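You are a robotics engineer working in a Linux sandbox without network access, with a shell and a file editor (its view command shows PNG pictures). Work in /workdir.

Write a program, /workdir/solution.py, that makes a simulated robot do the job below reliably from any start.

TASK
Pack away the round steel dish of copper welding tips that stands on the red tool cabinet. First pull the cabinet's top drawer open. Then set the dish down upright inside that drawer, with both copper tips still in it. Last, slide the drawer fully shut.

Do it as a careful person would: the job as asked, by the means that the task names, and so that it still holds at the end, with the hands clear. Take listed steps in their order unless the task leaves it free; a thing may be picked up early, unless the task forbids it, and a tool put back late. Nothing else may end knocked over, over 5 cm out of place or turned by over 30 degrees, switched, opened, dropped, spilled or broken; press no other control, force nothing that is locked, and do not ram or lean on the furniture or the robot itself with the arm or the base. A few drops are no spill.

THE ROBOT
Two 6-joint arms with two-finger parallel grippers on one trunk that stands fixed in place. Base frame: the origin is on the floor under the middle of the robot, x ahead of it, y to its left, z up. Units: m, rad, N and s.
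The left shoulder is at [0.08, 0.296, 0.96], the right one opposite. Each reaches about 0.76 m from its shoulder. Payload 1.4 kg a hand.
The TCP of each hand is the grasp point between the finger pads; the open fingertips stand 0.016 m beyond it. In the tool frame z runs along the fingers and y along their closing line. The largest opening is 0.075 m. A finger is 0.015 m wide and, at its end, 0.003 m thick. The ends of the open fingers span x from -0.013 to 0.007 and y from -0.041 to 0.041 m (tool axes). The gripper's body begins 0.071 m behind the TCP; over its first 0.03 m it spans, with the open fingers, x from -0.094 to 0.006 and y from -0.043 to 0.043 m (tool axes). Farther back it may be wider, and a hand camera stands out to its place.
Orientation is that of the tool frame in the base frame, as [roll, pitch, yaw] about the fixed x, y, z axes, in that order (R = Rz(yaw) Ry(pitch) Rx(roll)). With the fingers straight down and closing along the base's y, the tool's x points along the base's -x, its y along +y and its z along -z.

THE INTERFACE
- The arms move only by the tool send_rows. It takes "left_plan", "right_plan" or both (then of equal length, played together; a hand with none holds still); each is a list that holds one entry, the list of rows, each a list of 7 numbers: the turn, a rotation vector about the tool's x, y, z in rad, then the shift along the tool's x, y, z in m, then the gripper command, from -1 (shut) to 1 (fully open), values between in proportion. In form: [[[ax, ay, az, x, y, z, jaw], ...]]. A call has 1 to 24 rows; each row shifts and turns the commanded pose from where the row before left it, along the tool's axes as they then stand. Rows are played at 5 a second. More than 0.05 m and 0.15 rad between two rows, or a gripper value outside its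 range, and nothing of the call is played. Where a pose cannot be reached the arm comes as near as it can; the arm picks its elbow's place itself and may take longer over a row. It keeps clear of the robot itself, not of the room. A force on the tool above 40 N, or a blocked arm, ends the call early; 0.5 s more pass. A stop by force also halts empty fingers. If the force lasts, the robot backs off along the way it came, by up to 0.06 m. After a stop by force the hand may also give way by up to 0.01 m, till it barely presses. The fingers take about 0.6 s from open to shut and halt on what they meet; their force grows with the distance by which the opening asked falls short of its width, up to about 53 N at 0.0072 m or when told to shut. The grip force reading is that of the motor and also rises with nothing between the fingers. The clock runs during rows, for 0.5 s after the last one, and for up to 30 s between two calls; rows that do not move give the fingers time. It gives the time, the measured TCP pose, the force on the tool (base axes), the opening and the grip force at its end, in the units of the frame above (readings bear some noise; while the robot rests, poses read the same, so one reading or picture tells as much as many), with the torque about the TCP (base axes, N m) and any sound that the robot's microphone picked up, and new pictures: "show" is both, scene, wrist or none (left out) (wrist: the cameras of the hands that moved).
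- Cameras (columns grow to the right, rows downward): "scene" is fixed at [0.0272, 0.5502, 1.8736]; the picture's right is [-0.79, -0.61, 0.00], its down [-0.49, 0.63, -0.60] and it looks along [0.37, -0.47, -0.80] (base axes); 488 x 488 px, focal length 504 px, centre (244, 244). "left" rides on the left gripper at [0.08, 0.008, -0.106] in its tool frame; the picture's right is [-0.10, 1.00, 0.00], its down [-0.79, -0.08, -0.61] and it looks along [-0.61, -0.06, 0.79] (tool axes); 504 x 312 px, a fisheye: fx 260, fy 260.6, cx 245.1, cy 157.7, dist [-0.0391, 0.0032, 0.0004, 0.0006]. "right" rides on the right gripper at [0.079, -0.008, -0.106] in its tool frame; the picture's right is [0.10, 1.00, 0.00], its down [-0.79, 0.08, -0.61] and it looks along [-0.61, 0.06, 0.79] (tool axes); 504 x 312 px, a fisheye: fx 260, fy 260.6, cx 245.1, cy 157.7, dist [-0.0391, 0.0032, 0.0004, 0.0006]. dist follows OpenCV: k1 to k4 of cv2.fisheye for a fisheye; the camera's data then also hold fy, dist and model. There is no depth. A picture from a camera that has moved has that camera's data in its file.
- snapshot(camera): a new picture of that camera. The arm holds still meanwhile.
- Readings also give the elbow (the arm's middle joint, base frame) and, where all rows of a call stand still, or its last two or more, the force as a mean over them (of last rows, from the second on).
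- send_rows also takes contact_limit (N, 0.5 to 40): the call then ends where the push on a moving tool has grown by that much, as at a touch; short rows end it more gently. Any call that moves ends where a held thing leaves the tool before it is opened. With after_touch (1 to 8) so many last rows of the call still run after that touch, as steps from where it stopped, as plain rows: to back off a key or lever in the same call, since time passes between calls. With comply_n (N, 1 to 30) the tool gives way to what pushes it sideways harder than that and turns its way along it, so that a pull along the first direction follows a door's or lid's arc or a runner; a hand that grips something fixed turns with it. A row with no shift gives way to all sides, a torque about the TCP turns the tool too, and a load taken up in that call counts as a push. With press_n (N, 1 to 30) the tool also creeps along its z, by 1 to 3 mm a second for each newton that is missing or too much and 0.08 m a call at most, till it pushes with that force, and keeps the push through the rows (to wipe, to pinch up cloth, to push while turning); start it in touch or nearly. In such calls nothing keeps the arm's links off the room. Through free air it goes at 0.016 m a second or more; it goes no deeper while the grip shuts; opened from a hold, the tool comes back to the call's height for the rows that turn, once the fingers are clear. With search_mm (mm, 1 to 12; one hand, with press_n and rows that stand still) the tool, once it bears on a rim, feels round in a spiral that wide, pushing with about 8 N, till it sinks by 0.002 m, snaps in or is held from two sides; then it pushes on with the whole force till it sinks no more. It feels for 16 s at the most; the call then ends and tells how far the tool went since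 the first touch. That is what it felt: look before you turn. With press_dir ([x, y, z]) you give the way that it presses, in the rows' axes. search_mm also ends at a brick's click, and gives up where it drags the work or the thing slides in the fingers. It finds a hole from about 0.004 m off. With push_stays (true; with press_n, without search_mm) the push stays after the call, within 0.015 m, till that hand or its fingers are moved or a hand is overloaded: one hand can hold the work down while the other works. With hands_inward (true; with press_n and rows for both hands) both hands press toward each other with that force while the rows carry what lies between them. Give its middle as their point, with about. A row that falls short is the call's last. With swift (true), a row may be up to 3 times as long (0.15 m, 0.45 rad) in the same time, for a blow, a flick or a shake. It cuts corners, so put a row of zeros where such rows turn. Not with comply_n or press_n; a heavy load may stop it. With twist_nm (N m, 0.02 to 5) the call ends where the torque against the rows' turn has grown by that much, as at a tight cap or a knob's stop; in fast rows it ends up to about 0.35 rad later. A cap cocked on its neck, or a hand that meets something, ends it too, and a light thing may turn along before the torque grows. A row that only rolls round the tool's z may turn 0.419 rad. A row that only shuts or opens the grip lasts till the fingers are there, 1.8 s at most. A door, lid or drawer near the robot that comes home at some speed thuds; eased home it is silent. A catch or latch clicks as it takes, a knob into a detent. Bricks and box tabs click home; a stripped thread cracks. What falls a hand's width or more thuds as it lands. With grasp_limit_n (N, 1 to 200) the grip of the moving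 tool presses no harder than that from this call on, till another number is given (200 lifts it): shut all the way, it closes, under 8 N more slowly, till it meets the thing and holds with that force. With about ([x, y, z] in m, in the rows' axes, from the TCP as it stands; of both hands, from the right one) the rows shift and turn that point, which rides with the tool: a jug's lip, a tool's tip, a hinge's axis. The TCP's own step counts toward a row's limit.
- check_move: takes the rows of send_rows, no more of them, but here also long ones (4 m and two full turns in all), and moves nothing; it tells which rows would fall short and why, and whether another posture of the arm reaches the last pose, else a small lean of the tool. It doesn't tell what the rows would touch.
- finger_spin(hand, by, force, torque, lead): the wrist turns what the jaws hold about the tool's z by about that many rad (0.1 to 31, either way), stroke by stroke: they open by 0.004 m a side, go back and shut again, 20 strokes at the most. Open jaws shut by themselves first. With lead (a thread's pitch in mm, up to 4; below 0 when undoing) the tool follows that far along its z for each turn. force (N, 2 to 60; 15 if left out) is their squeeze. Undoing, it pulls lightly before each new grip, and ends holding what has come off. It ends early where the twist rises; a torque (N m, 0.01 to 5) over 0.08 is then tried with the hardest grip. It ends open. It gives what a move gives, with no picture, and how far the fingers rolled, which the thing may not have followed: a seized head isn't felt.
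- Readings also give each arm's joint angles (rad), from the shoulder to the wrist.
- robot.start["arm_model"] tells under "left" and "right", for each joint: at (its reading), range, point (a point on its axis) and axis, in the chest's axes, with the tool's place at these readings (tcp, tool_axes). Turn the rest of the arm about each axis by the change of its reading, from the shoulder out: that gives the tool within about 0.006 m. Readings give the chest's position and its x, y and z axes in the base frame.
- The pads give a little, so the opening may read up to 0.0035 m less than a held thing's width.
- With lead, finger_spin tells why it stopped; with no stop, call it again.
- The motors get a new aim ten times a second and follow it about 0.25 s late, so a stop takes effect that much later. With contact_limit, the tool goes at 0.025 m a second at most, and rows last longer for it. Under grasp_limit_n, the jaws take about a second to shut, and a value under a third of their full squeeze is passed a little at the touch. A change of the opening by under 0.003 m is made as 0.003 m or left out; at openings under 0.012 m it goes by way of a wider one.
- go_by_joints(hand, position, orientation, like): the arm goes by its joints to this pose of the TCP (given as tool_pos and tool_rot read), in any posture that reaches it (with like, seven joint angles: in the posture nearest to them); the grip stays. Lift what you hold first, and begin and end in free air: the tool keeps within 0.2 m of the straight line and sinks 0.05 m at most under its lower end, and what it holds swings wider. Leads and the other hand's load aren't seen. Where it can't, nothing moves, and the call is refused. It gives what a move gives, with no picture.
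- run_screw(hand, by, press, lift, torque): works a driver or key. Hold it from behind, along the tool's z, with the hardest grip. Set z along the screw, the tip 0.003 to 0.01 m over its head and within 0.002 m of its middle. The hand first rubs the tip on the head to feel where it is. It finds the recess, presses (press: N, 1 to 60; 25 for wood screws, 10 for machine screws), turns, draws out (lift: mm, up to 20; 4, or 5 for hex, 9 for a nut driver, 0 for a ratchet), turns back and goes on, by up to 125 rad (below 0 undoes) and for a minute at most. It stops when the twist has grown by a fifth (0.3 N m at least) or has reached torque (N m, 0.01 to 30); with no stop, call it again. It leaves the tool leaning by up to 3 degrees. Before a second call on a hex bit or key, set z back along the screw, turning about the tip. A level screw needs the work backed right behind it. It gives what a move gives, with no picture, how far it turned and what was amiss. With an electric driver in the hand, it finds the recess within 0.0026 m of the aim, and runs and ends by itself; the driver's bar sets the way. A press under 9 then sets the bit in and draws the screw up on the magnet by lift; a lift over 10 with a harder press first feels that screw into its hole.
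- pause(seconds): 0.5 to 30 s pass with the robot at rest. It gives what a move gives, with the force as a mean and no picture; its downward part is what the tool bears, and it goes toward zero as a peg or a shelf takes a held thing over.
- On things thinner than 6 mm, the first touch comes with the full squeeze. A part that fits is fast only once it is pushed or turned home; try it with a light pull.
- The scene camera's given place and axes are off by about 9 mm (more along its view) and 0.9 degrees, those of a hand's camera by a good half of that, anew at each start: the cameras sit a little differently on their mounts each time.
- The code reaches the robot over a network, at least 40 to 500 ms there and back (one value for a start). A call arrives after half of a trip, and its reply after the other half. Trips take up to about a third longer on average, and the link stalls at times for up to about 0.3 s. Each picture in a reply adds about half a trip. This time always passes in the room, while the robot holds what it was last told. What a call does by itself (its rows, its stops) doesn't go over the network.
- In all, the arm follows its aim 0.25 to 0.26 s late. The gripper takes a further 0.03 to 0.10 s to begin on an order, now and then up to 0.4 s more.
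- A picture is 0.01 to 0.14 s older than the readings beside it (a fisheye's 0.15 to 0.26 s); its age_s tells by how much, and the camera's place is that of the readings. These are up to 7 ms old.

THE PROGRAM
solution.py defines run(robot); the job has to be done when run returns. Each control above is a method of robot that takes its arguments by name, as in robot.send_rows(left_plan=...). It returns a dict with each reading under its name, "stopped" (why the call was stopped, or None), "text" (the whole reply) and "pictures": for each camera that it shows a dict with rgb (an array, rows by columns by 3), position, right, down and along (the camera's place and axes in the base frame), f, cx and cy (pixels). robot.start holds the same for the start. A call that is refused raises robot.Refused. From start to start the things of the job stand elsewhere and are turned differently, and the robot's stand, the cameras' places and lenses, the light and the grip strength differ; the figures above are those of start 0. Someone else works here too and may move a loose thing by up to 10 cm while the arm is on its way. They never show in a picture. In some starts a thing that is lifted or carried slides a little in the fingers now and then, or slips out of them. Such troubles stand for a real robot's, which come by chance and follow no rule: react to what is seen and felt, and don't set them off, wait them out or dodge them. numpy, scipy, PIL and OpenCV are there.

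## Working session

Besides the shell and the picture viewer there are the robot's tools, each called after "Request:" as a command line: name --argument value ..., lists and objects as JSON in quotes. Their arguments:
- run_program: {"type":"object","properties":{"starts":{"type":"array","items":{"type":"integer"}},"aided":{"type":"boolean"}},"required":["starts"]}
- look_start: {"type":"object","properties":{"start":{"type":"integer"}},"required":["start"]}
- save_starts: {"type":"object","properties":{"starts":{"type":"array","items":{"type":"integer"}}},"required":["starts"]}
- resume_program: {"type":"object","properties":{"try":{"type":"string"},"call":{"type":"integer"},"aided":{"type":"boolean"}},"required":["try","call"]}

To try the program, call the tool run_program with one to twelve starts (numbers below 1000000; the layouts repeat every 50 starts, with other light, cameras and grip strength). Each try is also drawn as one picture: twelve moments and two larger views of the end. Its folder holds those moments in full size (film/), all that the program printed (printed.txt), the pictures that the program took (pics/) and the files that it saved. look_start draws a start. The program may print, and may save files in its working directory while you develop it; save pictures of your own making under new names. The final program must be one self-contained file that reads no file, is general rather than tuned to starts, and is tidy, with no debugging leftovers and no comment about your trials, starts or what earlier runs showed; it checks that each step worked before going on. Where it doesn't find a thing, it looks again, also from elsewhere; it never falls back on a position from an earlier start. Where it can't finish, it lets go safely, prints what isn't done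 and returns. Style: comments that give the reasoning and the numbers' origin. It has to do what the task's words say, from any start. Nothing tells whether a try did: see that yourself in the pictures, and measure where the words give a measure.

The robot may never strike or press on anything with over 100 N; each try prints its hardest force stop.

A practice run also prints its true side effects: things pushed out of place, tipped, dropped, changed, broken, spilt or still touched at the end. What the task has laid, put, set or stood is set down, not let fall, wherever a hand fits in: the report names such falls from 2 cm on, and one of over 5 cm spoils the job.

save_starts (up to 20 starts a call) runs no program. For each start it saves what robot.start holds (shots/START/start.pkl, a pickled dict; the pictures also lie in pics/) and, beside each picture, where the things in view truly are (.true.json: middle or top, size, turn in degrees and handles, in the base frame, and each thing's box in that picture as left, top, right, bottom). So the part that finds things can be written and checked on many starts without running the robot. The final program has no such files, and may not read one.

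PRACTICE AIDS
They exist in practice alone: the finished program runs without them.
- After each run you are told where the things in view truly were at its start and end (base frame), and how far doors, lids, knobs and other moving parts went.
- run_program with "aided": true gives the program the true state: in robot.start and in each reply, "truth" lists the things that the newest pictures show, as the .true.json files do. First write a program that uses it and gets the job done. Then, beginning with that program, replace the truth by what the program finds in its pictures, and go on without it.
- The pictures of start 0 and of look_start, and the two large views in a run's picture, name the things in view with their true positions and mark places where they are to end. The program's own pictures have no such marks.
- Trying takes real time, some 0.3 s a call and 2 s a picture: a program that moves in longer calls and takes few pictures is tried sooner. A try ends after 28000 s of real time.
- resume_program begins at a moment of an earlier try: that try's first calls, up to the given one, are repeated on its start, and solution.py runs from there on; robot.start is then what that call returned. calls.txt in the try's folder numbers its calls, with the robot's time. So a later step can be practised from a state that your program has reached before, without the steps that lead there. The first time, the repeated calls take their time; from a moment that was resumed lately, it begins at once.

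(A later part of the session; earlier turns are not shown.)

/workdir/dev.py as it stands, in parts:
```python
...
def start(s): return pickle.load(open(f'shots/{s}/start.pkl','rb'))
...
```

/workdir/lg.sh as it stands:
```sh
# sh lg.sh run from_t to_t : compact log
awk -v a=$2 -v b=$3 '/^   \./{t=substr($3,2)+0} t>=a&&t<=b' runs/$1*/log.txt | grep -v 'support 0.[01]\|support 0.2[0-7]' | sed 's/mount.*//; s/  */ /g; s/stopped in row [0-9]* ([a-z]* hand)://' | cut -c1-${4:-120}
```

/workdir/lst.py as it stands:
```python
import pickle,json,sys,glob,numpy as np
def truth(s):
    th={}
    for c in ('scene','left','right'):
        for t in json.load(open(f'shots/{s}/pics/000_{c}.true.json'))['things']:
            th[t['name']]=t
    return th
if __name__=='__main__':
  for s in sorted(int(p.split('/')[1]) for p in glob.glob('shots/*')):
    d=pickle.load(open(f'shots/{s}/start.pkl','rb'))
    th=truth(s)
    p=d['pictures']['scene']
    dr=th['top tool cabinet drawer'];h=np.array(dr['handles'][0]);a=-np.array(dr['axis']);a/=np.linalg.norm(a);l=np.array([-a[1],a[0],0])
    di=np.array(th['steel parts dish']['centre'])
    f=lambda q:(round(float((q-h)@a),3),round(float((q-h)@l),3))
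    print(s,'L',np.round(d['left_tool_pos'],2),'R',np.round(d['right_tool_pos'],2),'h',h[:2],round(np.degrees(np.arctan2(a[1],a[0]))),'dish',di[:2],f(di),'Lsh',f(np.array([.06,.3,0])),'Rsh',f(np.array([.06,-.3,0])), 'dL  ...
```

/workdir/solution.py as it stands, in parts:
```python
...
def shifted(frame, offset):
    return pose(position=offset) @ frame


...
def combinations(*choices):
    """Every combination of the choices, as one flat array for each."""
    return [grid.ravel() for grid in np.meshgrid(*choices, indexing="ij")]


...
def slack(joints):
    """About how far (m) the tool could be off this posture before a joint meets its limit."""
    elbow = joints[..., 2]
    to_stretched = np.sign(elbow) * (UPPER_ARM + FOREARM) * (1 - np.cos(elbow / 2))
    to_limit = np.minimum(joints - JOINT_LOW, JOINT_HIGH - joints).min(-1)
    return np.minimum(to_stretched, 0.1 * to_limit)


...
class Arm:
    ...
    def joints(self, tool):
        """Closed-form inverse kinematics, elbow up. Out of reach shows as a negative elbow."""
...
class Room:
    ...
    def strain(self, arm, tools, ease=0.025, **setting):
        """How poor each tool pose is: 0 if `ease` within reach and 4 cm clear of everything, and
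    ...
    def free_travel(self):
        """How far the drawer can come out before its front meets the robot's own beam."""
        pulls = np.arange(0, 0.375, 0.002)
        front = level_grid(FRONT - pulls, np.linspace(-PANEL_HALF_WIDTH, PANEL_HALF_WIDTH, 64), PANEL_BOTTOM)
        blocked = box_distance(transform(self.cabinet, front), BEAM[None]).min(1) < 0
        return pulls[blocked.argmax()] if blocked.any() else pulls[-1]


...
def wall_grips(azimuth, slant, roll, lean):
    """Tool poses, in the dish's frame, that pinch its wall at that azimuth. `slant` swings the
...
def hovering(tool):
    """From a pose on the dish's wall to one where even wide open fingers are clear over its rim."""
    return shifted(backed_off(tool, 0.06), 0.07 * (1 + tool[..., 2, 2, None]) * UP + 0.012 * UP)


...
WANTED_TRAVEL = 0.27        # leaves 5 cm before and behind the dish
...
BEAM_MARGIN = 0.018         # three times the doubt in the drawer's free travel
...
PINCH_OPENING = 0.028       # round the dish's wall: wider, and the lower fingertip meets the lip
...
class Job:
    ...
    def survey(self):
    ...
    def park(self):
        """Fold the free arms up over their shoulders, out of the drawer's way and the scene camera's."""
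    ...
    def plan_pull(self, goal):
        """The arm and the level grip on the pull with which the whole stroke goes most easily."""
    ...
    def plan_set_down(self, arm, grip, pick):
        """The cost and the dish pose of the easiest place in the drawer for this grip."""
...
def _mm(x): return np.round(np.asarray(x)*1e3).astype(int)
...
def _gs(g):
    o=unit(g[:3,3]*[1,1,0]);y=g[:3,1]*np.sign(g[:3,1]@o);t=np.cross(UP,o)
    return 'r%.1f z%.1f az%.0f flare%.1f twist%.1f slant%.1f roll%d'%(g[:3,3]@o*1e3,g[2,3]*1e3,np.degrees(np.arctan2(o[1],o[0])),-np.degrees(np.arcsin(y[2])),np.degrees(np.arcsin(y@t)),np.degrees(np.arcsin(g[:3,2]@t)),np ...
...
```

```bash
cd /workdir && sed -n 420,900p src/p4_job.py; cat src/p9_debug.py; cat mk.sh
```

```text
# ======== debug tail (development only) ========
import pickle as _pk, functools as _ft
np.set_printoptions(precision=1, suppress=True, linewidth=220)
_V=[]
def _mm(x): return np.round(np.asarray(x)*1e3).astype(int)
def _wrap(owner,name,after):
    f=getattr(owner,name) if owner else globals()[name]
    @_ft.wraps(f)
    def g(*a,**k):
        r=f(*a,**k);after(r,*a,**k);return r
    if owner: setattr(owner,name,g)
    else: globals()[name]=g
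def _play(r,a,path,**k):
    print('   . %s t%.0f'%(a.side[0],a.reply['time']),'d',_mm((path[-1]-path[0])[:3,3]),'at',_mm(a.tool[:3,3]),'F',np.round(a.force).astype(int),'w%.1f g%.0f'%(a.opening*1e3,a.reply[a.side+'_gripper_force']),'sl',_mm(slack(a.joints(a.tool))),[l[:110] for l in a.reply['text'].split('\n') if not l.startswith(('left','right','chest','time','stops so'))] or '')
_wrap(Arm,'play',_play)
def _vi(r,v,p): v.n=len(_V);v.pic=p;v.fits=[];v.op=None;v.truth=_T[0];_V.append(v)
_T=[None]
_wrap(View,'__init__',_vi)
def _fc(r,v,op,*a): v.op=op;v.agree=r
_wrap(None,'fit_to_cabinet',_fc)
def _sn(v,a): v.side=a.side;v.mount=a.mount;v.read=a.read;v.pose0=v.pose;v.opening=a.opening;v.err=a.error
_wrap(Arm,'snapshot',_sn)
_wrap(Arm,'locate',lambda r,a,v,op,*x,**k:print('locate #%d'%v.n,a.side,r,v.agree,'rot',np.degrees(a.error[:3]),'pos',_mm(a.error[3:]),'mount',(a.mount-a.given_mount)[:3,3]*1e3))
def _fd(r,v,g,*a,**k): v.fits.append(r);print('fit_dish #%d'%v.n,_mm(r[0][:3,3]),'tilt',np.degrees(r[0][:2,2]),'support %.2f'%r[1])
_wrap(None,'fit_dish',_fd)
def _gs(g):
    o=unit(g[:3,3]*[1,1,0]);y=g[:3,1]*np.sign(g[:3,1]@o);t=np.cross(UP,o)
    return 'r%.1f z%.1f az%.0f flare%.1f twist%.1f slant%.1f roll%d'%(g[:3,3]@o*1e3,g[2,3]*1e3,np.degrees(np.arctan2(o[1],o[0])),-np.degrees(np.arcsin(y[2])),np.degrees(np.arcsin(y@t)),np.degrees(np.arcsin(g[:3,2]@t)),np.sign(g[:3,1]@o))
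_wrap(Job,'plan_pick',lambda r,*a,**k:print('plan_pick',r and (r[0].side,_gs(r[1]))))
_wrap(Job,'seen_grip',lambda r,*a,**k:print('held',None if r is None else _gs(r)))
_wrap(Job,'plan_pull',lambda r,j,g:print('plan_pull',g,r[0].side,_mm(r[1][:3,3]),'z',r[1][:3,2]*100,'y',r[1][2,1].round()))
_wrap(Job,'slide_drawer',lambda r,j,*g,**k:print('slid',g,r,round(j.room.opened,4)))
_wrap(None,'seen_opening',lambda r,v:print('seen_opening #%d %.3f'%(v.n,r)))
_wrap(None,'count_tips',lambda r,v,d:print('tips#%d:%d'%(v.n,r)))
_run=run
class _Spy:
    def __init__(s,r): s.r=r;s.start=r.start;s.Refused=r.Refused;s.C=None;s.tr(r.start)
    def __getattr__(s,n): return getattr(s.r,n)
    def snapshot(s,**k): o=s.r.snapshot(**k);s.tr(o);return o
    def tr(s,o):
        t=o.get('truth')
        if not t: return
        t=t['things'] if isinstance(t,dict) else t;out=[]
        for x in t:
            if x['name']=='top tool cabinet drawer':
                out.append('open %.4f'%x['now'])
                if s.C is None: a=unit(-np.array(x['axis']));s.C=pose(np.c_[a,np.cross(UP,a),UP],np.array(x['handles'][0])*[1,1,0])
        for x in t:
            if x['name'] in('steel parts dish','new contact tip'): out.append('%s %s %s'%(x['name'][-4:],_mm(transform(inverse(s.C),[x['centre']])[0]),x['tilt']))
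        if out!=_T[0]: print('TRUTH',*out)
        _T[0]=out
def run(robot):
    import builtins;f=open('log.txt','w')
    def p(*a):
        builtins.print(*a,file=f,flush=True)
        if str(a[0]).startswith(('Done','Not','Could')): builtins.print(*a)
    globals()['print']=p
    try: _run(_Spy(robot))
    finally: _pk.dump([{k:(x.astype(np.uint8) if k=='usable' else x) for k,x in v.__dict__.items() if k!='rgb'} for v in _V],open('views.pkl','wb'))
cd /workdir; cat src/p1_base.py src/p2_vision.py src/p3_arm.py src/p4_job.py > solution.py; [ "$1" = final ] || cat src/p9_debug.py >> solution.py; python3 -c "import solution"
```

```bash
cd /workdir && cat src/p2_vision.py
```

```text
# ---------------------------------------------------------------------------------------------
# Seeing
# ---------------------------------------------------------------------------------------------

def redness(rgb):
    """Over 0.15 for the cabinet's paint, lit or shaded; about 0 for grey, beige, cork and orange."""
    red, green, blue = np.moveaxis(rgb, -1, 0)
    return (red - green - np.abs(green - blue)) / (red + green + blue + 30)


class View:
    """A picture with its lens. `pose` is the camera's; it starts as given, in the base frame."""

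    def __init__(self, picture):
        self.rgb = np.asarray(picture["rgb"], np.float32)
        self.focal = np.array([picture["f"], picture.get("fy", picture["f"])])
        self.centre = np.array([picture["cx"], picture["cy"]]) - 0.5
        self.fisheye = np.asarray(picture["dist"]) if picture.get("model") == "fisheye" else None
        axes = np.c_[picture["right"], picture["down"], picture["along"]]
        self.pose = pose(turn(turn_of(axes)), picture["position"])
        self.usable = np.zeros(self.rgb.shape[:2], np.float32)
        self.usable[3:-3, 3:-3] = 1
        if self.fisheye is not None:
            rows, columns = np.indices(self.usable.shape)      # black beyond about 1 rad
            self.usable *= np.hypot(columns - self.centre[0], rows - self.centre[1]) < 0.98 * self.focal[0]

    def project(self, points, camera=None):
        local = transform(inverse(self.pose if camera is None else camera), points)
        across, ahead = local[..., :2], local[..., 2:]
        if self.fisheye is None:
            return self.centre + self.focal * across / np.maximum(ahead, 1e-3)
        radius = np.linalg.norm(across, axis=-1, keepdims=True) + 1e-12
        angle = np.arctan2(radius, ahead)
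        angle = angle * np.polyval([*self.fisheye[::-1], 1], angle ** 2)
        return self.centre + self.focal * across * angle / radius

    @staticmethod
    def sample(image, pixels):
        """The image's values at an array (rows, columns, 2) of pixels; zero outside it."""
        return cv2.remap(image, np.clip(pixels, -9, 9999).astype(np.float32), None, cv2.INTER_LINEAR)

    def shows(self, points):
        return self.sample(self.usable, self.project(points)[None])[0] > 0.99

    def hide(self, points, border):
        """Leave out the part of the picture that the points span, and a border in pixels."""
        hull = cv2.convexHull(self.project(points).astype(np.int32))
        cv2.fillConvexPoly(self.usable, hull, 0)
        cv2.polylines(self.usable, [hull], True, 0, 2 * border)

    def edge_directions(self):
        """Each pixel's edge direction as a double angle, so that dark-to-light counts like
        light-to-dark (steel shows both). Its length levels off above the picture's grain, which
        makes it all but independent of exposure."""
        smooth = cv2.GaussianBlur(np.sqrt(self.rgb + 4), (0, 0), 0.7)
        dx, dy = cv2.Sobel(smooth, -1, 1, 0), cv2.Sobel(smooth, -1, 0, 1)
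        xx, yy, xy = (dx * dx).sum(2), (dy * dy).sum(2), (dx * dy).sum(2)
        grain = 8 * np.percentile(xx + yy, 30) + 10
        return (np.dstack([xx - yy, 2 * xy]) * (self.usable / (xx + yy + grain))[..., None]).astype(np.float32)

    def edge_support(self, directions, points, tangents, cameras):
        """For each camera pose and point: 1 where an edge runs along the tangent, -1 across it."""
        pixels = self.project(points, cameras)
        x, y = np.moveaxis(unit(self.project(points + 0.001 * tangents, cameras) - pixels), -1, 0)
        seen = self.sample(directions, pixels)
        return seen[..., 0] * (y * y - x * x) - seen[..., 1] * 2 * x * y


def climb(score, directions, spread, blurs):
    """The small change that scores best: each round tries many changes, then narrows in on the
    best tenth, with the edges blurred less from round to round."""
    noise = np.random.default_rng(0).normal(size=(len(blurs), 600, len(spread)))
    middle, shape = np.zeros(len(spread)), np.diag(spread)
    for blur, scatter in zip(blurs, noise):
        changes = middle + scatter @ shape.T
        scores = score(cv2.GaussianBlur(directions, (0, 0), blur), changes)
        best = np.argsort(-scores)[:60]
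        middle = changes[best].mean(0)
        shape = np.linalg.cholesky(np.cov(changes[best].T) + 1e-12 * np.eye(len(spread)))
    return middle, scores[best].mean()


# The outline of one finger as its camera sees it, in tool axes, with y counted from the pad:
# the pad's slanted edge and the two straight stretches of the finger's back.
FINGER_EDGES = [([-0.016, 0, 0.006], [-0.0395, 0, -0.030]),
                ([0.006, 0.0012, 0.012], [0.006, 0.005, -0.008]),
                ([0.006, 0.006, -0.014], [0.006, 0.017, -0.040])]
FINGER_CORNERS = [[0.006, 0, 0.016], [-0.010, 0, 0.015], [-0.075, 0, -0.080],
                  [0.006, 0.020, -0.042], [0.006, 0.023, -0.060], [-0.060, 0.023, -0.080]]


def on_finger(points, side, opening):
    return (np.asarray(points) + [0, opening / 2, 0]) * [1, side, 1]


def fit_camera_mount(view, directions, nominal):
    """Where a hand's camera sits on the tool (up to 1 cm off the given place), from the outline
    of the fully open fingers."""
    lines = np.array([np.linspace(*on_finger(edge, side, FULL_OPENING), 8)
                      for side in (-1, 1) for edge in FINGER_EDGES])
    tangents = np.repeat(unit(lines[:, -1] - lines[:, 0]), 8, axis=0)
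    spread = np.array([0.004, 0.003, 0.005])

    def score(edges, shifts):
        support = view.edge_support(edges, lines.reshape(-1, 3), tangents, shifted(nominal, shifts))
        return support.mean(1) - 0.002 * ((shifts / spread) ** 2).sum(1)

    return shifted(nominal, climb(score, directions, spread, [2, 2, 1.5, 1.5, 1, 1, 1])[0])


def hide_gripper(view, tool, opening):
    for side in (-1, 1):
        view.hide(transform(tool, on_finger(FINGER_CORNERS, side, opening)), 4)
    view.usable[int(0.75 * len(view.usable)):] = 0      # the finger rails fill the lowest quarter


OTHER, RED, MIRROR = range(3)


def cabinet_parts(opened):
    """The cabinet as boxes with their paint. Shaded steel mirrors the red, so it proves nothing."""
    width, depth, lip = (-HALF_WIDTH, HALF_WIDTH), (FRONT, BACK), (0.95, LIP_Z)
    inner = HALF_WIDTH - LIP_WIDTH
    parts = [(box(depth, width, (0.2, 0.955)), RED),
             (box((FRONT + LIP_WIDTH, BACK - LIP_WIDTH), (-inner, inner), (0.95, MAT_Z)), OTHER),
             (box((FRONT, FRONT + LIP_WIDTH), width, lip), RED),
             (box((BACK - LIP_WIDTH, BACK), width, lip), RED),
             (box(depth, (inner, HALF_WIDTH), lip), RED),
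             (box(depth, (-inner, -HALF_WIDTH), lip), RED)]
    length = (-PULL_HALF_LENGTH, PULL_HALF_LENGTH)
    for offset, plate in ((opened * U, OTHER), (DRAWER_PITCH * UP, MIRROR), (2 * DRAWER_PITCH * UP, MIRROR)):
        parts += [(box((PULL_FRONT + 0.001, FRONT), length, (PULL_TOP - 0.003, PULL_TOP)) - offset, plate),
                  (box((PULL_FRONT, PULL_FRONT + 0.003), length, (PULL_BOTTOM, PULL_TOP)) - offset, OTHER)]
    if opened > 0.03:
        panel = (-PANEL_HALF_WIDTH, PANEL_HALF_WIDTH)
        out = (PANEL_BACK - opened, FRONT)
        parts += [(box((FRONT, PANEL_BACK), panel, (PANEL_BOTTOM, PANEL_TOP)) - opened * U, RED),
                  (box((FRONT - 0.0005, FRONT), panel, (PANEL_BOTTOM, SLOT_TOP)), OTHER),
                  (box(out, panel, (PANEL_BOTTOM, PANEL_TOP - 0.001)), MIRROR)]
    boxes, paints = zip(*parts)
    return np.array(boxes), np.array(paints)


def first_hits(boxes, eye, rays):
    """How far each ray goes before it meets a box (inf if never), and which box that is."""
    with np.errstate(divide="ignore", invalid="ignore"):
        planes = (boxes - eye) / rays[:, None, None]
    enter, leave = planes.min(2).max(2), planes.max(2).min(2)
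    enter = np.where((enter <= leave) & (enter > 0), enter, np.inf)
    return enter.min(1), enter.argmin(1)


def paint_edges(view, opened):
    """Points in view where the red paint should end, and the way to the red side in the picture."""
    boxes, paints = cabinet_parts(opened)
    points, tangents = [], []
    for (low, high), axis, corner in itertools.product(boxes, range(3), itertools.product((0, 1), (0, 1))):
        count = int((high - low)[axis] / 0.009)
        if count > 1:
            share = np.insert(np.tile(corner, (count, 1)).astype(float), axis, (np.arange(count) + 0.5) / count, 1)
            points.append(low + share * (high - low))
            tangents.append(np.tile(np.eye(3)[axis], (count, 1)))
    points, tangents = np.vstack(points), np.vstack(tangents)
    eye = view.pose[:3, 3]
    rays = unit(points - eye)
    beside = unit(np.cross(rays, tangents))
    sides = []
    for sign in (1, -1):
        distance, part = first_hits(boxes, eye, rays + sign * 0.0003 * beside)
        sides.append(np.where(np.isfinite(distance), paints[part], OTHER))
    keep = (sides[0] + sides[1] == RED + OTHER) & view.shows(points)
    keep &= first_hits(boxes, eye, rays)[0] > np.linalg.norm(points - eye, axis=1) - 0.001
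    points, tangents, to_red = points[keep], tangents[keep], (beside * (sides[0] - sides[1])[:, None])[keep]
    pixels = view.project(points)
    normals = unit(view.project(points + 0.001 * tangents) - pixels) @ [[0, 1], [-1, 0]]
    facing = ((view.project(points + 0.001 * to_red) - pixels) * normals).sum(1, keepdims=True)
    return points, normals * np.sign(facing)


def match_paint_edges(view, opened, reach):
    """Seek each expected edge within `reach` pixels; gives points, normals and the pixels found."""
    points, normals = paint_edges(view, opened)
    if not len(points):
        return points, normals, normals
    steps = np.arange(-reach - 2, reach + 2.1, 0.25)
    across = view.project(points)[:, None] + steps[:, None] * normals[:, None]
    colours = view.sample(view.rgb, across)
    red, usable = np.clip(redness(colours), 0, 0.25), view.sample(view.usable, across)
    # Redness 2 pixels to either side says that it is the edge, the colour's slope says where.
    is_edge = ramp(red[:, 16:] - red[:, :-16], 0.05, 0.13) * (red[:, :-16] < 0.1) * usable[:, 16:] * usable[:, :-16]
    strength = is_edge * np.linalg.norm(colours[:, 11:-5] - colours[:, 5:-11], axis=2)
    found = strength.max(1) > 4
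    pixels = across[np.arange(len(points)), 8 + strength.argmax(1)]
    return points[found], normals[found], pixels[found]


def fit_to_cabinet(view, opened, pivot, doubt, reaches):
    """Correct view.pose till the cabinet's edges lie on the picture's. `doubt` is how far off it
    may be (three turns about the pivot, three shifts). Gives the number of points that agree."""
    # A seventh unknown takes up the pixel or so by which blur spreads the red.
    guess, change, doubt, agreeing = view.pose, np.zeros(7), np.r_[doubt, 0.5], 0
    for reach in reaches:
        points, normals, pixels = match_paint_edges(view, opened, reach)
        if len(points) < 8:
            view.pose = guess
            return 0
        tolerance = max(reach / 5, 0.7)

        def misses(change):
            return ((view.project(points, nudged(guess, change[:6], pivot)) - pixels) * normals).sum(1) - change[6]

        def costs(change):
            # Far misses are other things' edges and count for little. Neighbours on an edge err
            # together, so four of them weigh as one.
            miss = misses(change) / tolerance
            return np.r_[np.sign(miss) * np.sqrt(np.log1p(miss ** 2) / 4), change / doubt]

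        change = least_squares(costs, change, x_scale=doubt, max_nfev=40).x
        view.pose = nudged(guess, change[:6], pivot)
        agreeing = int((np.abs(misses(change)) < 1.2).sum())
    return agreeing


def level_grid(us, vs, z):
    return np.dstack([*np.meshgrid(us, vs, indexing="ij"), np.full((len(us), len(vs)), z)])


def beam_offset(view, cabinet):
    """How far ahead of its true place the top front edge of the robot's beam shows; 0 if hidden."""
    offsets = np.arange(-0.06, 0.06, 0.002)
    pixels = view.project(level_grid(BEAM[1, 0] + offsets, np.linspace(-0.4, 0.4, 81), BEAM[1, 2]), cabinet @ view.pose)
    shown = view.sample(view.usable, pixels).min(0) > 0.99
    if shown.sum() < 25:
        return 0
    shade = np.log(view.sample(view.rgb.mean(2), pixels)[:, shown] + 10)
    step = np.abs(np.median(shade[4:] - shade[:-4], axis=1))
    first = np.argmax(step > 0.08)      # the even top varies by 3 % at most
    return offsets[2 + first + step[first:first + 4].argmax()] if first else 0


def find_cabinet(view):
    """The cabinet's pose in the base frame, or None; leaves view.pose in the cabinet's frame.

    Its top is a thin red frame round a dark mat, with the bright pull on the robot's side."""
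    cell = 0.006
    grey = view.rgb.mean(2) / np.percentile(view.rgb.mean(2), 90)
    red = ramp(redness(view.rgb), 0.06, 0.2).astype(np.float32)
    dark = ((1 - ramp(grey, 0.5, 0.7)) * (1 - red) - 0.6).astype(np.float32)
    bright = (ramp(grey, 0.4, 0.9) - 0.5).astype(np.float32)

    u, v, _ = np.moveaxis(level_grid(np.arange(-0.012, 0.5, cell), np.arange(-0.348, 0.35, cell), 0), -1, 0)
    inset = np.minimum(np.minimum(u - FRONT, BACK - u), HALF_WIDTH - np.abs(v))
    frame = 1.0 * (np.abs(inset - 0.004) < 0.009) - (np.abs(inset - 0.028) < 0.009)
    pull = (np.abs(u - 0.009) < 0.009) & (np.abs(v) < PULL_HALF_LENGTH)
    patterns = [(red, LIP_Z, frame), (dark, LIP_Z, 0.05 * (inset > 0.015)), (bright, PULL_TOP, 0.5 * pull)]

    us, vs = np.arange(0.15, 1.5, cell), np.arange(-1.1, 1.1, cell)     # all that the arms can reach
    guesses = []
    for yaw in np.radians(np.arange(-120, 121, 2.5)):
        heading = pose(turn(yaw * UP))
        pixels = {z: view.project(level_grid(us, vs, z), inverse(heading) @ view.pose) for z in (LIP_Z, PULL_TOP)}
        score = sum(cv2.matchTemplate(view.sample(image, pixels[z]), pattern.astype(np.float32), cv2.TM_CCORR)
                    for image, z, pattern in patterns)
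        row, column = np.unravel_index(score.argmax(), score.shape)
        guesses.append((score.max(), heading @ pose(position=[us[row] - u[0, 0], vs[column] - v[0, 0], 0])))
    given = view.pose
    view.pose = inverse(max(guesses, key=lambda guess: guess[0])[1]) @ given
    # The scene camera's given tilt and height are trusted: one corner alone tells neither.
    doubt = [0.005, 0.005, 0.04, 0.03, 0.03, 0.002] if view.fisheye is None else [0.04, 0.04, 0.1, 0.05, 0.05, 0.012]
    if fit_to_cabinet(view, 0, view.pose[:3, 3], doubt, [12, 8, 5, 3]) < 45:
        return None
    heading = turn(turn_of(given[:3, :3] @ view.pose[:3, :3].T) * UP)
    return pose(heading, (given[:3, 3] - heading @ view.pose[:3, 3]) * [1, 1, 0])


def dish_support(view, directions, dishes):
    """How well the edges of the rim and of the bowl's floor show for each of the dish poses."""
    cameras = inverse(dishes) @ view.pose
    rim, rim_tangents = ring(RIM_RADIUS, RIM_Z, 48)
    floor, floor_tangents = ring(BOWL_RADIUS, BOWL_Z, 24)
    sight = cameras[:, None, :3, 3] - floor
    over_rim = floor + sight * (RIM_Z - BOWL_Z) / np.maximum(sight[..., 2:], 1e-3)
    in_sight = np.linalg.norm(over_rim[..., :2], axis=-1) < RIM_RADIUS - 0.003
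    support = (view.edge_support(directions, rim, rim_tangents, cameras).sum(1)
               + (view.edge_support(directions, floor, floor_tangents, cameras) * in_sight).sum(1)) / 60
    # Seen edge-on, the rim would fit any straight line.
    return support * ramp(unit(cameras[:, :3, 3] - RIM_Z * UP)[:, 2], 0.1, 0.28)


def fit_dish(view, guess, doubt, pivot=None):
    """The dish's pose near a guess that is off by about `doubt`, and how well its edges show."""
    pivot = guess[:3, 3] if pivot is None else pivot
    doubt = np.asarray(doubt)

    def score(edges, changes):
        return dish_support(view, edges, nudged(guess, changes, pivot)) - 0.004 * ((changes / doubt) ** 2).sum(1)

    blur = view.focal[0] * doubt[3:].max() / np.linalg.norm(view.pose[:3, 3] - guess[:3, 3]) / 2
    change, support = climb(score, view.edge_directions(), doubt, np.geomspace(np.clip(blur, 1, 5), 1, 12))
    return nudged(guess, change, pivot), support


def seek_dish(view, u_range, v_range, z):
    """The pose within the ranges at which a dish standing at height z shows best."""
    spots = level_grid(np.arange(*u_range, 0.004), np.arange(*v_range, 0.004), z)
    distance = np.linalg.norm(view.pose[:3, 3] - spots.mean((0, 1)))
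    directions = cv2.GaussianBlur(view.edge_directions(), (0, 0), np.clip(view.focal[0] * 0.002 / distance, 1, 3))
    scores = np.array([dish_support(view, directions, pose(position=row)) for row in spots])
    return pose(position=spots.reshape(-1, 3)[scores.argmax()])



def seen_opening(view):
    """How far the top drawer stands out, by the line where its bright pull meets the red front."""
    us = np.arange(-0.40, 0.07, 0.001)
    colours = view.sample(view.rgb, view.project(level_grid(us, np.linspace(-0.27, 0.27, 55), PULL_TOP)))
    red = ramp(redness(colours), 0.04, 0.15)
    steel = ramp(colours.mean(2) / np.percentile(view.rgb.mean(2), 90), 0.3, 1) * (1 - red)
    scores = [(steel[row - 30:row].mean(0) * red[row:row + 12].mean(0)).sum() for row in range(30, len(us) - 12)]
    return FRONT - us[30 + np.argmax(scores)]


def orange_patches(view, centre, size, cell):
    """The cork- or copper-coloured patches in a level rectangle, each as an array of points."""
    grid = centre + level_grid(*(np.arange(-side / 2, side / 2, cell) for side in size), 0)
    pixels = view.project(grid)
    colours, shown = view.sample(view.rgb, pixels), view.sample(view.usable, pixels) > 0.99
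    if not shown.any():
        return []
    grey = np.median(colours[shown], axis=0) + 1        # mat and steel give the camera's colour cast
    red, green, blue = np.moveaxis(colours * grey.mean() / grey, -1, 0)
    orange = (red - blue > 0.12 * (red + green + blue + 60)) & (green - blue > 0.25 * (red - blue)) & (red > green)
    count, labels = cv2.connectedComponents(cv2.medianBlur((orange & shown).astype(np.uint8), 3))
    return [grid[labels == label] for label in range(1, count)]


def count_tips(view, dish):
    """The copper tips on the dish's floor. Each shows 80 to 200 square millimetres."""
    centre = dish[:3, 3] + (BOWL_Z + TIP_RADIUS) * UP
    foreshortening = unit(view.pose[:3, 3] - centre)[2]
    areas = [len(patch) * foreshortening for patch in orange_patches(view, centre, (0.13, 0.13), 0.001)
             if np.linalg.norm(patch.mean(0) - centre) < BOWL_RADIUS + 0.002]       # the wall mirrors them
    return sum(int(area > 50) + int(area > 235) for area in areas)
```

```bash
cd /workdir && sh lg.sh 024_start107 0 200 200; cat ed.py; cat sm.py; cat t7.py
```

```text
seen_opening #3 0.012
fit_dish #3 [114 -2 960] tilt [ 0.1 -0.2] support 0.64
 . l t3 d [-86 80 24] at [ 15 268 1063] F [ 2 -1 4] w75.0 g0 sl 72 
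 . r t6 d [-13 12 176] at [-409 -160 1062] F [ 2 -1 1] w75.0 g0 sl 72 
plan_pull 0.266 right [ 4 -120 912] z [ 99. 0. -13.9] y 1.0
 . r t10 d [ 338 40 -140] at [ -71 -123 927] F [-6 3 3] w75.0 g0 sl 57 
 . r t11 d [0 0 0] at [ -71 -123 927] F [-3 2 1] w75.0 g0 sl 57 
locate #4 right True 150 rot [-2.1 -0.4 -0.1] pos [ 0 15 -1] 
 . r t13 d [ 35 -12 -9] at [ -35 -120 921] F [-7 3 3] w75.0 g0 sl 53 
 . r t14 d [0 0 0] at [ -35 -120 921] F [-4 2 2] w75.0 g0 sl 53 
locate #5 right True 117 rot [-2.1 -0.3 0. ] pos [ 0 15 -1] 
 . r t17 d [39 0 -8] at [ 2 -119 912] F [-6 2 2] w75.0 g0 sl 53 
 . r t18 d [0 0 0] at [ 3 -118 913] F [-6 2 2] w26.1 g50 sl 52 
 . r t25 d [-246 0 0] at [-235 -123 911] F [ 6 -3 -4] w25.9 g50 sl 32 
slid (np.float64(0.24600000000000002), 0.01) None 0.2376
 . r t28 d [-28 0 0] at [-262 -123 911] F [ 8 -3 -1] w26.0 g50 sl 31 
slid (np.float64(0.266), 0.003) None 0.2654
seen_opening #6 0.263
plan_pick ('right', 'r68.5 z32.6 az-150 flare45.0 twist-0.0 slant36.0 roll1')
 . r t30 d [0 0 0] at [-267 -117 908] F [ 2 -1 -3] w75.0 g0 sl 33 
 . r t32 d [-49 -1 7] at [-317 -118 917] F [ 3 -2 -3] w75.0 g0 sl 37 
 . r t41 d [324 95 152] at [ 6 -23 1074] F [ 2 -1 0] w75.0 g0 sl 12 
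 . r t42 d [0 0 0] at [ 6 -23 1074] F [-4 -1 -1] w75.0 g0 sl 12 
locate #7 right True 130 rot [-1.2 -0.4 1. ] pos [ 6 15 9] 
fit_dish #7 [109 3 965] tilt [-1. -0.2] support 0.66
tips#7:2
plan_pick ('right', 'r68.5 z33.2 az-150 flare39.0 twist0.0 slant36.0 roll1')
 . r t45 d [ -6 7 -10] at [ 5 -16 1074] F [1 0 0] w75.0 g0 sl 8 
 . r t46 d [0 0 0] at [ 5 -16 1074] F [-6 0 -2] w75.0 g0 sl 8 
locate #8 right True 161 rot [-1. -0.4 1.1] pos [7 9 8] 
fit_dish #8 [109 -2 965] tilt [-0.6 0.1] support 0.56
tips#8:2
 . r t48 d [0 0 0] at [ 6 -22 1073] F [-2 -1 0] w28.1 g0 sl 8 
 . r t50 d [ 18 -5 -52] at [ 22 -24 1027] F [-6 1 1] w28.1 g0 sl 8 
 . r t51 d [ 2 -3 -6] at [ 24 -28 1020] F [ 4 -1 3] w28.1 g0 sl 7 
 . r t52 d [0 0 0] at [ 24 -28 1020] F [1 0 2] w28.1 g0 sl 7 
locate #9 right True 166 rot [-0.9 -1. 1.5] pos [7 8 3] 
fit_dish #9 [109 -5 963] tilt [-0.5 -0. ] support 0.55
tips#9:2
 . r t54 d [0 0 0] at [ 24 -29 1015] F [0 1 2] w28.1 g0 sl 7 
 . r t56 d [ 26 -11 -19] at [ 53 -37 997] F [-10 2 -1] w28.1 g0 sl 4 
 . r t57 d [-2 -3 -1] at [ 53 -38 997] F [2 0 3] w28.2 g2 sl 5 
 . r t58 d [-3 -2 -1] at [ 51 -39 998] F [7 1 2] w28.2 g0 sl 3 
 . r t59 d [0 0 0] at [ 53 -39 999] F [5 2 1] w22.4 g1 sl 4 
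 . r t60 d [0 0 0] at [ 51 -40 1001] F [-2 1 2] w18.5 g0 sl 3 
 . r t62 d [0 0 0] at [ 52 -41 1002] F [3 1 2] w15.7 g2 sl 4 
 . r t63 d [0 0 0] at [ 52 -43 1005] F [-2 -1 2] w10.8 g1 sl 4 
 . r t64 d [0 0 0] at [ 52 -43 1006] F [-3 1 0] w8.7 g1 sl 3 
 . r t66 d [0 0 0] at [ 49 -44 1003] F [7 0 3] w7.8 g16 sl 3 
 . r t67 d [0 0 0] at [ 47 -45 1001] F [2 0 4] w7.2 g30 sl 2 
 . r t68 d [0 0 0] at [ 46 -45 1000] F [2 0 2] w6.8 g50 sl 3 
 . r t70 d [-39 6 28] at [ 22 -38 1002] F [25 -1 -2] w2.5 g50 sl 6 
 . r t71 d [0 0 0] at [ 22 -37 1002] F [17 -1 -2] w2.5 g50 sl 6 
fit_dish #10 [ 92 -3 1005] tilt [-26.5 -6.3] support 0.39
locate #10 right True 47 rot [-1.1 -1.1 1.1] pos [8 9 2] 
held r70.5 z33.1 az-149 flare11.6 twist-0.7 slant28.0 roll1
 . r t73 d [-174 -160 26] at [ -17 -59 1013] F [7 1 0] w2.3 g50 sl 1 
 . r t74 d [-135 -137 13] at [ -25 -63 1014] F [ 6 -1 1] w2.3 g50 sl 1 
 . r t75 d [-127 -133 12] at [ -26 -64 1013] F [-2 -1 -2] w2.3 g50 sl 1 
 . r t76 d [-126 -132 13] at [ -31 -67 1014] F [ 3 1 -2] w2.3 g49 sl 1 
 . r t77 d [-121 -129 12] at [ -38 -72 1015] F [7 0 1] w2.3 g50 sl 1 
 . r t78 d [-114 -124 12] at [ -41 -74 1014] F [7 0 1] w2.3 g50 sl 1 
 . r t79 d [0 0 0] at [ -41 -74 1014] F [6 0 1] w2.3 g50 sl 1 
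fit_dish #11 [ 30 -35 1019] tilt [-20.2 -15. ] support 0.34
fit_dish #11 [ 26 -35 1021] tilt [-16.5 -14.6] support 0.35
locate #11 right True 45 rot [-1.5 -1.3 0.8] pos [ 9 10 2] 
held r74.2 z23.3 az-152 flare7.7 twist-1.9 slant36.6 roll1
 . r t81 d [-116 -121 -59] at [ -45 -75 1014] F [10 -1 2] w2.3 g50 sl 1 
 . r t82 d [-112 -119 -59] at [ -49 -78 1013] F [7 0 3] w2.3 g50 sl 1 
 . r t83 d [-107 -117 -58] at [ -52 -80 1012] F [ 1 1 -1] w2.3 g51 sl 1 
 . r t84 d [-105 -115 -57] at [ -55 -82 1012] F [4 1 1] w2.3 g50 sl 1 
 . r t85 d [-102 -113 -56] at [ -59 -85 1011] F [-5 3 -3] w2.3 g50 sl 0 
 . r t86 d [ -97 -110 -56] at [ -62 -87 1011] F [5 0 3] w2.3 g50 sl 1 
 . r t86 d [0 0 0] at [ -62 -87 1011] F [3 2 1] w2.3 g50 sl 1 
fit_dish #12 [ 6 -49 1020] tilt [-15.4 -18.8] support 0.35
locate #12 right True 56 rot [-1.5 -1.7 1.4] pos [8 8 1] 
held r75.1 z22.3 az-152 flare4.4 twist-1.9 slant42.2 roll1
 . r t88 d [ -95 -107 -116] at [ -66 -92 1009] F [12 0 4] w2.3 g50 sl 1 
 . r t89 d [ -92 -104 -115] at [ -69 -94 1008] F [2 1 1] w2.3 g50 sl 0 
 . r t90 d [ -89 -102 -113] at [ -70 -95 1007] F [3 1 3] w2.3 g50 sl 0 
 . r t91 d [ -87 -101 -112] at [ -71 -95 1006] F [4 2 4] w2.3 g50 sl 0 
 . r t92 d [ -87 -101 -112] at [ -73 -97 1004] F [-2 3 2] w2.3 g50 sl 0 
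 . r t93 d [ -84 -98 -110] at [ -82 -109 1003] F [-3 3 2] w2.3 g50 sl 1 
 . r t94 d [0 0 0] at [ -83 -111 1003] F [3 1 5] w2.5 g50 sl 1 
fit_dish #13 [ -15 -75 1017] tilt [-16.3 -20.1] support 0.29
fit_dish #13 [ -15 -75 1019] tilt [-12.9 -21.5] support 0.30
locate #13 right True 148 rot [-0.3 -1.6 1.6] pos [8 9 3] 
held r75.1 z22.3 az-152 flare4.4 twist-1.9 slant42.2 roll1
 . r t98 d [ 0 0 -65] at [ -82 -118 973] F [-2 2 8] w5.1 g50 sl 3 
 . r t100 d [0 0 0] at [-100 -116 926] F [0 1 0] w28.1 g0 sl 2 
 . r t102 d [-28 24 74] at [-132 -96 985] F [ 2 0 -1] w28.1 g0 sl 4 
 . r t103 d [ 4 4 16] at [-129 -93 1001] F [-3 -1 -3] w28.1 g0 sl 5 
 . r t104 d [0 0 0] at [-129 -94 1001] F [1 0 0] w75.0 g0 sl 5 
 . r t105 d [0 0 0] at [-129 -94 1001] F [1 0 0] w75.0 g0 sl 5 
locate #14 right True 72 rot [-0.4 -2.2 1.2] pos [ 5 10 0] 
fit_dish #14 [ -38 -107 858] tilt [-0.8 -0.3] support 0.69
tips#14:1
 . l t111 d [ -29 -286 -74] at [-17 -18 994] F [-5 10 -3] w75.0 g0 sl 44 
 . l t112 d [0 0 0] at [-16 -18 994] F [-2 7 -3] w75.0 g0 sl 44 
locate #15 left True 92 rot [ 3.9 -0.7 -0.5] pos [ 12 -1 -17] 
fit_dish #15 [ -34 -116 853] tilt [0.2 0.1] support 0.35
tips#15:2
 . l t116 d [-24 201 99] at [ -26 179 1072] F [ 2 -4 5] w75.0 g0 sl 43 
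 . r t118 d [-157 62 98] at [-285 -28 1104] F [3 0 2] w75.0 g0 sl 36 
plan_pull 0 right [-261 -240 912] z [ 97.5 -17.2 -13.9] y 1.0
 . r t126 d [ -25 -203 -185] at [-321 -235 920] F [ 0 -2 0] w75.0 g0 sl 56 
 . r t127 d [0 0 0] at [-321 -234 919] F [0 0 2] w75.0 g0 sl 56 
locate #16 right True 111 rot [-2.6 -0.5 0. ] pos [-4 17 -1] 
 . r t129 d [29 -6 0] at [-301 -228 916] F [-2 2 3] w75.0 g0 sl 52 
 . r t130 d [0 0 0] at [-301 -228 916] F [-2 2 2] w75.0 g0 sl 52 
locate #17 right True 106 rot [-2.4 -0.4 -0.4] pos [-4 19 -1] 
 . r t133 d [ 40 -13 -4] at [-260 -240 913] F [-2 2 2] w75.0 g0 sl 54 
 . r t135 d [0 0 0] at [-260 -240 911] F [-2 3 1] w26.7 g50 sl 55 
 . r t141 d [250 0 0] at [ -7 -239 913] F [-8 6 -1] w26.3 g50 sl 32 
slid (0.015, 0.01) None 0.013
 . r t144 d [28 0 0] at [ 5 -237 914] F [ 1 -1 -2] w25.7 g50 sl 23 ['heard: click', ' the force on the tool changed by as much as was asked; the commanded pose now ']
slid (-0.015, 0.0015) None 0.001
 . r t145 d [0 0 0] at [ 5 -238 912] F [-2 1 0] w75.0 g0 sl 23 
 . r t147 d [-49 8 5] at [ -42 -229 909] F [ 8 -7 -5] w75.0 g0 sl 53 
 . r t148 d [-2 -2 8] at [ -45 -230 916] F [ 4 -2 -2] w75.0 g0 sl 53 
 . l t149 d [-2 2 5] at [ -28 180 1075] F [ 3 -4 4] w75.0 g0 sl 43 
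 . r t153 d [-295 128 174] at [-341 -105 1098] F [ 2 -4 4] w75.0 g0 sl 54 
seen_opening #18 0.012
Done: the dish stands in the shut top drawer with both tips in it.
def sub(f,a,b):
    f={1:'src/p1_base.py',2:'src/p2_vision.py',3:'src/p3_arm.py',4:'src/p4_job.py',9:'src/p9_debug.py'}[f]
    s=open(f).read();assert s.count(a)==1,(f,a,s.count(a));open(f,'w').write(s.replace(a,b))
def between(f,a,b,new):
    "replace from the start of a up to (not including) b"
    f={1:'src/p1_base.py',2:'src/p2_vision.py',3:'src/p3_arm.py',4:'src/p4_job.py',9:'src/p9_debug.py'}[f]
    s=open(f).read();assert s.count(a)==1,(f,a,s.count(a));i=s.index(a);j=s.index(b,i+1) if b else len(s);open(f,'w').write(s[:i]+new+s[j:])
# short summary of runs: python3 sm.py first last
import sys,glob,re
for r in range(int(sys.argv[1]),int(sys.argv[-1])+1):
    for d in glob.glob('runs/%03d_*'%r):
        L=open(d+'/log.txt').read().split('\n');print('==',d[5:],len(open(d+'/calls.txt').readlines()),'calls')
        o=[]
        for l in L:
            if l.startswith('plan_pick'): o.append('\n PICK '+re.sub(r"r\d+\.\d z\S+ |twist\S+ |[(',)]|\.0",'',l[10:]))
            elif l.startswith('held'): o.append('held('+' '.join(x for x in l.split() if x[0] in 'zfs' ).replace('lare','').replace('lant','')+')')
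            elif l.startswith('seen_op'): o.append('so'+l.split()[-1])
            elif l.startswith('locate') and 'False' in l: o.append('LOCFAIL'+l.split()[1])
            elif l.startswith('fit_dish') and .29<float(l.split()[-1])<.42: o.append('sup'+l.split()[1]+':'+l.split()[-1])
            elif l.startswith('tips') and l.endswith('2') or 'click' in l and 'as much' in l: pass
            elif l.startswith(('Done','Not','Could','tips')): o.append(l[:4] if l[0]=='D' else l)
            elif "['" in l: o.append(re.sub(r"stopped in row \d+ \(\w+ hand\): (the )?|heard: |'",'',' '.join(l.split()[1:3])+l[l.index("['"):]).replace('force on the tool','F')[:48])
        print('',*o)
        if any('TRUTH' in l for l in L): print('  tilts',[re.search(r'dish \[.*?\] (\d+)',l)[1] for l in L if l.startswith('TRUTH') and re.search(r'dish \[[^\]]*\] [1-9]',l)],[l[18:] for l in L if l.count(' tip ')==2][-1])
# offline planning check on saved starts
import sys,time
from dev import *
src=open('solution.py').read();exec(src)
import builtins
print=lambda *a:None
class R: pass
for s in map(int,sys.argv[1:]):
    r=R();r.start=start(s);j=Job(r);t=time.time();j.survey()
    def mv(arm,target): arm.read=target
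    j.room.travel=mv
    goal=min(WANTED_TRAVEL,j.room.free_travel()-BEAM_MARGIN)
    try:
        j.park();a,g=j.plan_pull(goal);a.read=shifted(g,-goal*U);j.puller=a;j.room.opened=goal
        if j.dish is None: builtins.print(s,'no dish');continue
        b,ap_,gr=j.plan_pick(j.arms);c,pl=j.plan_set_down(b,gr,j.dish@ap_)
        builtins.print(s,'goal %d (free %d)'%(goal*1e3,Room(cabT(s),[]).free_travel()*1e3),a.side[0],b.side[0],_gs(ap_)[12:].replace('twist0.0 ','').replace('twist-0.0 ',''),'sl',_mm(slack(b.joints(j.dish@ap_))),'place v',_mm(pl[1,3]),'yaw %d'%np.degrees(turn_of(pl[:3,:3])[2]),'c%.1f'%c)
    except Trouble as e: builtins.print(s,e)
```

```bash
cd /workdir && cat dev.py && cat > t11.py <<'E'
import sys,time
from dev import *
src=open('solution.py').read();exec(src)
import builtins
P=builtins.print
print=lambda *a:None
class R: pass
for s in map(int,sys.argv[1:]):
    r=R();r.start=start(s);j=Job(r);t=time.time();j.survey()
    def mv(arm,target): arm.read=target
    j.room.travel=mv
    goal=min(WANTED_TRAVEL,j.room.free_travel()-BEAM_MARGIN)
    j.park();a,g=j.plan_pull(goal);a.read=shifted(g,-goal*U);j.puller=a;j.room.opened=goal
    P(s,'dish',_mm(j.dish[:3,3]),'block',_mm(j.room.loose.get('block',[])).tolist(),[_mm(a.shoulder) for a in j.arms])
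    azimuth, slant, roll, lean = combinations(np.radians(np.arange(0, 360, 7.5)), np.radians(np.arange(-36, 37, 6)),[-1, 1], np.radians(np.arange(0, 43, 3)))
    approaches, grips = wall_grips(azimuth, slant, roll, lean), wall_grips(azimuth, slant, roll, 0 * lean)
    tools = j.dish @ approaches
    for arm in j.arms:
        st=j.room.strain(arm, tools, ease=0.012, opening=PINCH_OPENING, without="dish")
        cost = (st+ 6 * slant ** 2 + 5 * lean + 40 * lean ** 2 + (arm is j.puller)+ 0.1 * np.abs(arm.joints(tools) - arm.joints(arm.tool))[:, 4:].sum(1))
        for side in (-1,1):
            for best in np.argsort(np.where(roll == side, cost, np.inf))[:4]:
                c,pl=j.plan_set_down(arm, grips[best], tools[best])
                P(arm.side,_gs(approaches[best]),'st %.1f cost %.1f set %.1f hov %.1f'%(st[best],cost[best],c,j.room.strain(arm, hovering(tools[[best]]), without="dish")[0]),_mm(slack(arm.joints(tools[best]))),_mm(pl[:3,3]))
E
python3 t11.py 7
```

```text
import pickle,json,glob,numpy as np,cv2
from lst import truth
def start(s): return pickle.load(open(f'shots/{s}/start.pkl','rb'))
def cabT(s):
    dr=truth(s%50)['top tool cabinet drawer'];h=np.array(dr['handles'][0]);a=-np.array(dr['axis']);a/=np.linalg.norm(a)
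    T=np.eye(4);T[:3,0]=a;T[:3,1]=[-a[1],a[0],0];T[:2,3]=h[:2];return T
def camT(p):
    T=np.eye(4);R=np.c_[p['right'],p['down'],p['along']];u,_,v=np.linalg.svd(R);T[:3,:3]=u@v;T[:3,3]=p['position'];return T
def ap(T,P): return np.asarray(P)@T[:3,:3].T+T[:3,3]
def proj(p,P,T=None):
    Q=ap(np.linalg.inv(camT(p) if T is None else T),P)
    if p.get('model')=='fisheye':
        r=np.hypot(Q[...,0],Q[...,1])+1e-12;t=np.arctan2(r,Q[...,2]);k=p['dist'];t2=t*t
        s=t*(1+t2*(k[0]+t2*(k[1]+t2*(k[2]+t2*k[3]))))/r
    else: s=1/np.maximum(Q[...,2],1e-6)
    return np.stack([p['cx']+p['f']*s*Q[...,0],p['cy']+p.get('fy',p['f'])*s*Q[...,1]],-1)
def rect(p,T,z,u=(-.1,.6),v=(-.45,.45),res=.002,C=None):
    U,V=np.meshgrid(np.arange(u[1],u[0],-res),np.arange(v[1],v[0],-res),indexing='ij')
    px=proj(p,ap(T,np.stack([U,V,U*0+z],-1)),C).astype(np.float32)
    return cv2.remap(p['rgb'][:,:,::-1].copy(),px[...,0],px[...,1],cv2.INTER_CUBIC)
def loadpic(f):
    p=json.load(open(f[:-4]+'.json'));p['rgb']=cv2.imread(f)[:,:,::-1].copy();return p
def mont(ims,n,f):
    ims=list(ims)
    while len(ims)%n: ims.append(ims[0]*0)
    cv2.imwrite(f,np.vstack([np.hstack(ims[i:i+n]) for i in range(0,len(ims),n)]))
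7 dish [112   7 960] block [[88, 144, 960], [196, 228, 990]] [array([-185,  525,  960]), array([-612,  103,  960])]
left r68.5 z35.0 az112 flare18.0 twist-0.0 slant0.0 roll-1 st 0.3 cost 0.5 set 0.6 hov inf 11 [-94   0 852]
left r68.5 z35.0 az105 flare18.0 twist0.0 slant-0.0 roll-1 st 0.3 cost 0.5 set 0.6 hov inf 14 [-94   0 852]
left r68.5 z35.0 az112 flare18.0 twist-0.0 slant-6.0 roll-1 st 0.3 cost 0.6 set 0.6 hov inf 14 [-94   0 852]
left r68.5 z35.0 az105 flare18.0 twist0.0 slant-6.0 roll-1 st 0.3 cost 0.6 set 0.6 hov inf 20 [-94   0 852]
left r68.5 z35.0 az128 flare18.0 twist-0.0 slant-0.0 roll1 st 0.3 cost 0.5 set 0.6 hov inf 12 [-94   0 852]
left r68.5 z35.0 az135 flare18.0 twist-0.0 slant-0.0 roll1 st 0.3 cost 0.5 set 0.6 hov inf 14 [-94   0 852]
left r68.5 z35.0 az128 flare18.0 twist-0.0 slant6.0 roll1 st 0.3 cost 0.6 set 0.6 hov inf 14 [-94   0 852]
left r68.5 z35.0 az135 flare18.0 twist-0.0 slant6.0 roll1 st 0.3 cost 0.6 set 0.6 hov inf 20 [-94   0 852]
right r68.5 z33.4 az142 flare36.0 twist-0.0 slant-36.0 roll-1 st 1.2 cost 10.2 set inf hov 1.0 8 [ -94 -160  852]
right r68.5 z33.2 az142 flare39.0 twist-0.0 slant-24.0 roll-1 st 1.3 cost 10.7 set 4.9 hov 1.3 7 [-94 160 852]
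right r68.5 z33.2 az142 flare39.0 twist-0.0 slant-30.0 roll-1 st 0.8 cost 10.7 set inf hov 0.7 13 [ -94 -160  852]
right r68.5 z33.2 az142 flare39.0 twist-0.0 slant-36.0 roll-1 st 0.8 cost 11.5 set inf hov 0.5 13 [ -94 -160  852]
right r68.5 z33.4 az-158 flare36.0 twist0.0 slant36.0 roll1 st 1.4 cost 10.7 set 1.8 hov 1.0 8 [ -94 -160  852]
right r68.5 z33.2 az-158 flare39.0 twist0.0 slant24.0 roll1 st 1.6 cost 11.3 set 1.8 hov 1.3 7 [ -94 -120  852]
right r68.5 z33.2 az-158 flare39.0 twist0.0 slant30.0 roll1 st 1.0 cost 11.3 set 1.8 hov 0.8 12 [ -94 -120  852]
right r68.5 z33.2 az-158 flare39.0 twist0.0 slant36.0 roll1 st 1.1 cost 12.1 set 1.8 hov 0.5 13 [ -94 -160  852]
```

```bash
cd /workdir && d=$(ls -d runs/024_start107*); ls $d; sed -n 40,52p $d/calls.txt | cut -c1-400; cat x_head.py; cat lg.sh
```

```text
calls.txt
film
film.png
log.txt
pics
printed.txt
solution.py
views.pkl
40 68.5 s send_rows
41 70.1 s send_rows
42 71.1 s send_rows
43 71.3 s snapshot
44 73.4 s send_rows
45 74.3 s send_rows
46 75.2 s send_rows
47 76.2 s send_rows
48 77.1 s send_rows
49 78.1 s send_rows
50 79.0 s send_rows
51 79.3 s snapshot
52 80.8 s send_rows
import numpy as np
from scipy.spatial.transform import Rotation
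class X:
    def __init__(s,robot,side='left'): s.r=robot;s.o=robot.start;s.side=side;s.jaw=-1
    def go(s,d=(0,0,0),n=1,**k):
        R=Rotation.from_euler('xyz',s.o[s.side+'_tool_rot']).as_matrix()
        s.o=s.r.send_rows(**{s.side+'_plan':[[[0,0,0,*(R.T@np.array(d)/n).tolist(),s.jaw]]*n]},**k);s.say()
    def say(s):
        t=s.r.snapshot(camera=s.side)['truth'];t=t['things'] if isinstance(t,dict) else t;o=s.o;h=s.side
        mm=lambda x:(np.array(x)*1e3).round().astype(int)
        d=[x for x in t if 'dish' in x['name']][0]
        print('t%.1f'%o['time'],mm(o[h+'_tool_pos']),'w%.1f g%.1f'%(o[h+'_width']*1e3,o[h+'_gripper_force']),'dish',mm(d['centre']),d['tilt'],d['yaw'],*[(mm(np.subtract(x['centre'],d['centre']))[:2].tolist(),x['tilt']) for x in t if 'tip' in x['name']],(o['stopped'] or '')[28:60])
# sh lg.sh run from_t to_t : compact log
awk -v a=$2 -v b=$3 '/^   \./{t=substr($3,2)+0} t>=a&&t<=b' runs/$1*/log.txt | grep -v 'support 0.[01]\|support 0.2[0-7]' | sed 's/mount.*//; s/  */ /g; s/stopped in row [0-9]* ([a-z]* hand)://' | cut -c1-${4:-120}
```

```bash
cd /workdir && cp solution.py sol_keep.py && cat > solution.py <<'E'
import numpy as np
from scipy.spatial.transform import Rotation
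def run(robot):
    o=robot.start
    print(o['text']);print(list(o.keys()))
    R=Rotation.from_euler('xyz',o['right_tool_rot']).as_matrix()
    c=robot.check_move(right_plan=[[[0,0,0,0,0,0,-1]]]);print({k:v for k,v in c.items() if k!='pictures'})
    rows=[[0,0,0,*(R.T@np.array([0.01,0.005,0])).tolist(),-1]]*8
    c=robot.check_move(right_plan=[rows]);print({k:v for k,v in c.items() if k!='pictures'})
    o=robot.send_rows(right_plan=[rows]);print(o['text']);print(list(o.keys()),o['stopped'])
E
```

```text
(no output)
```

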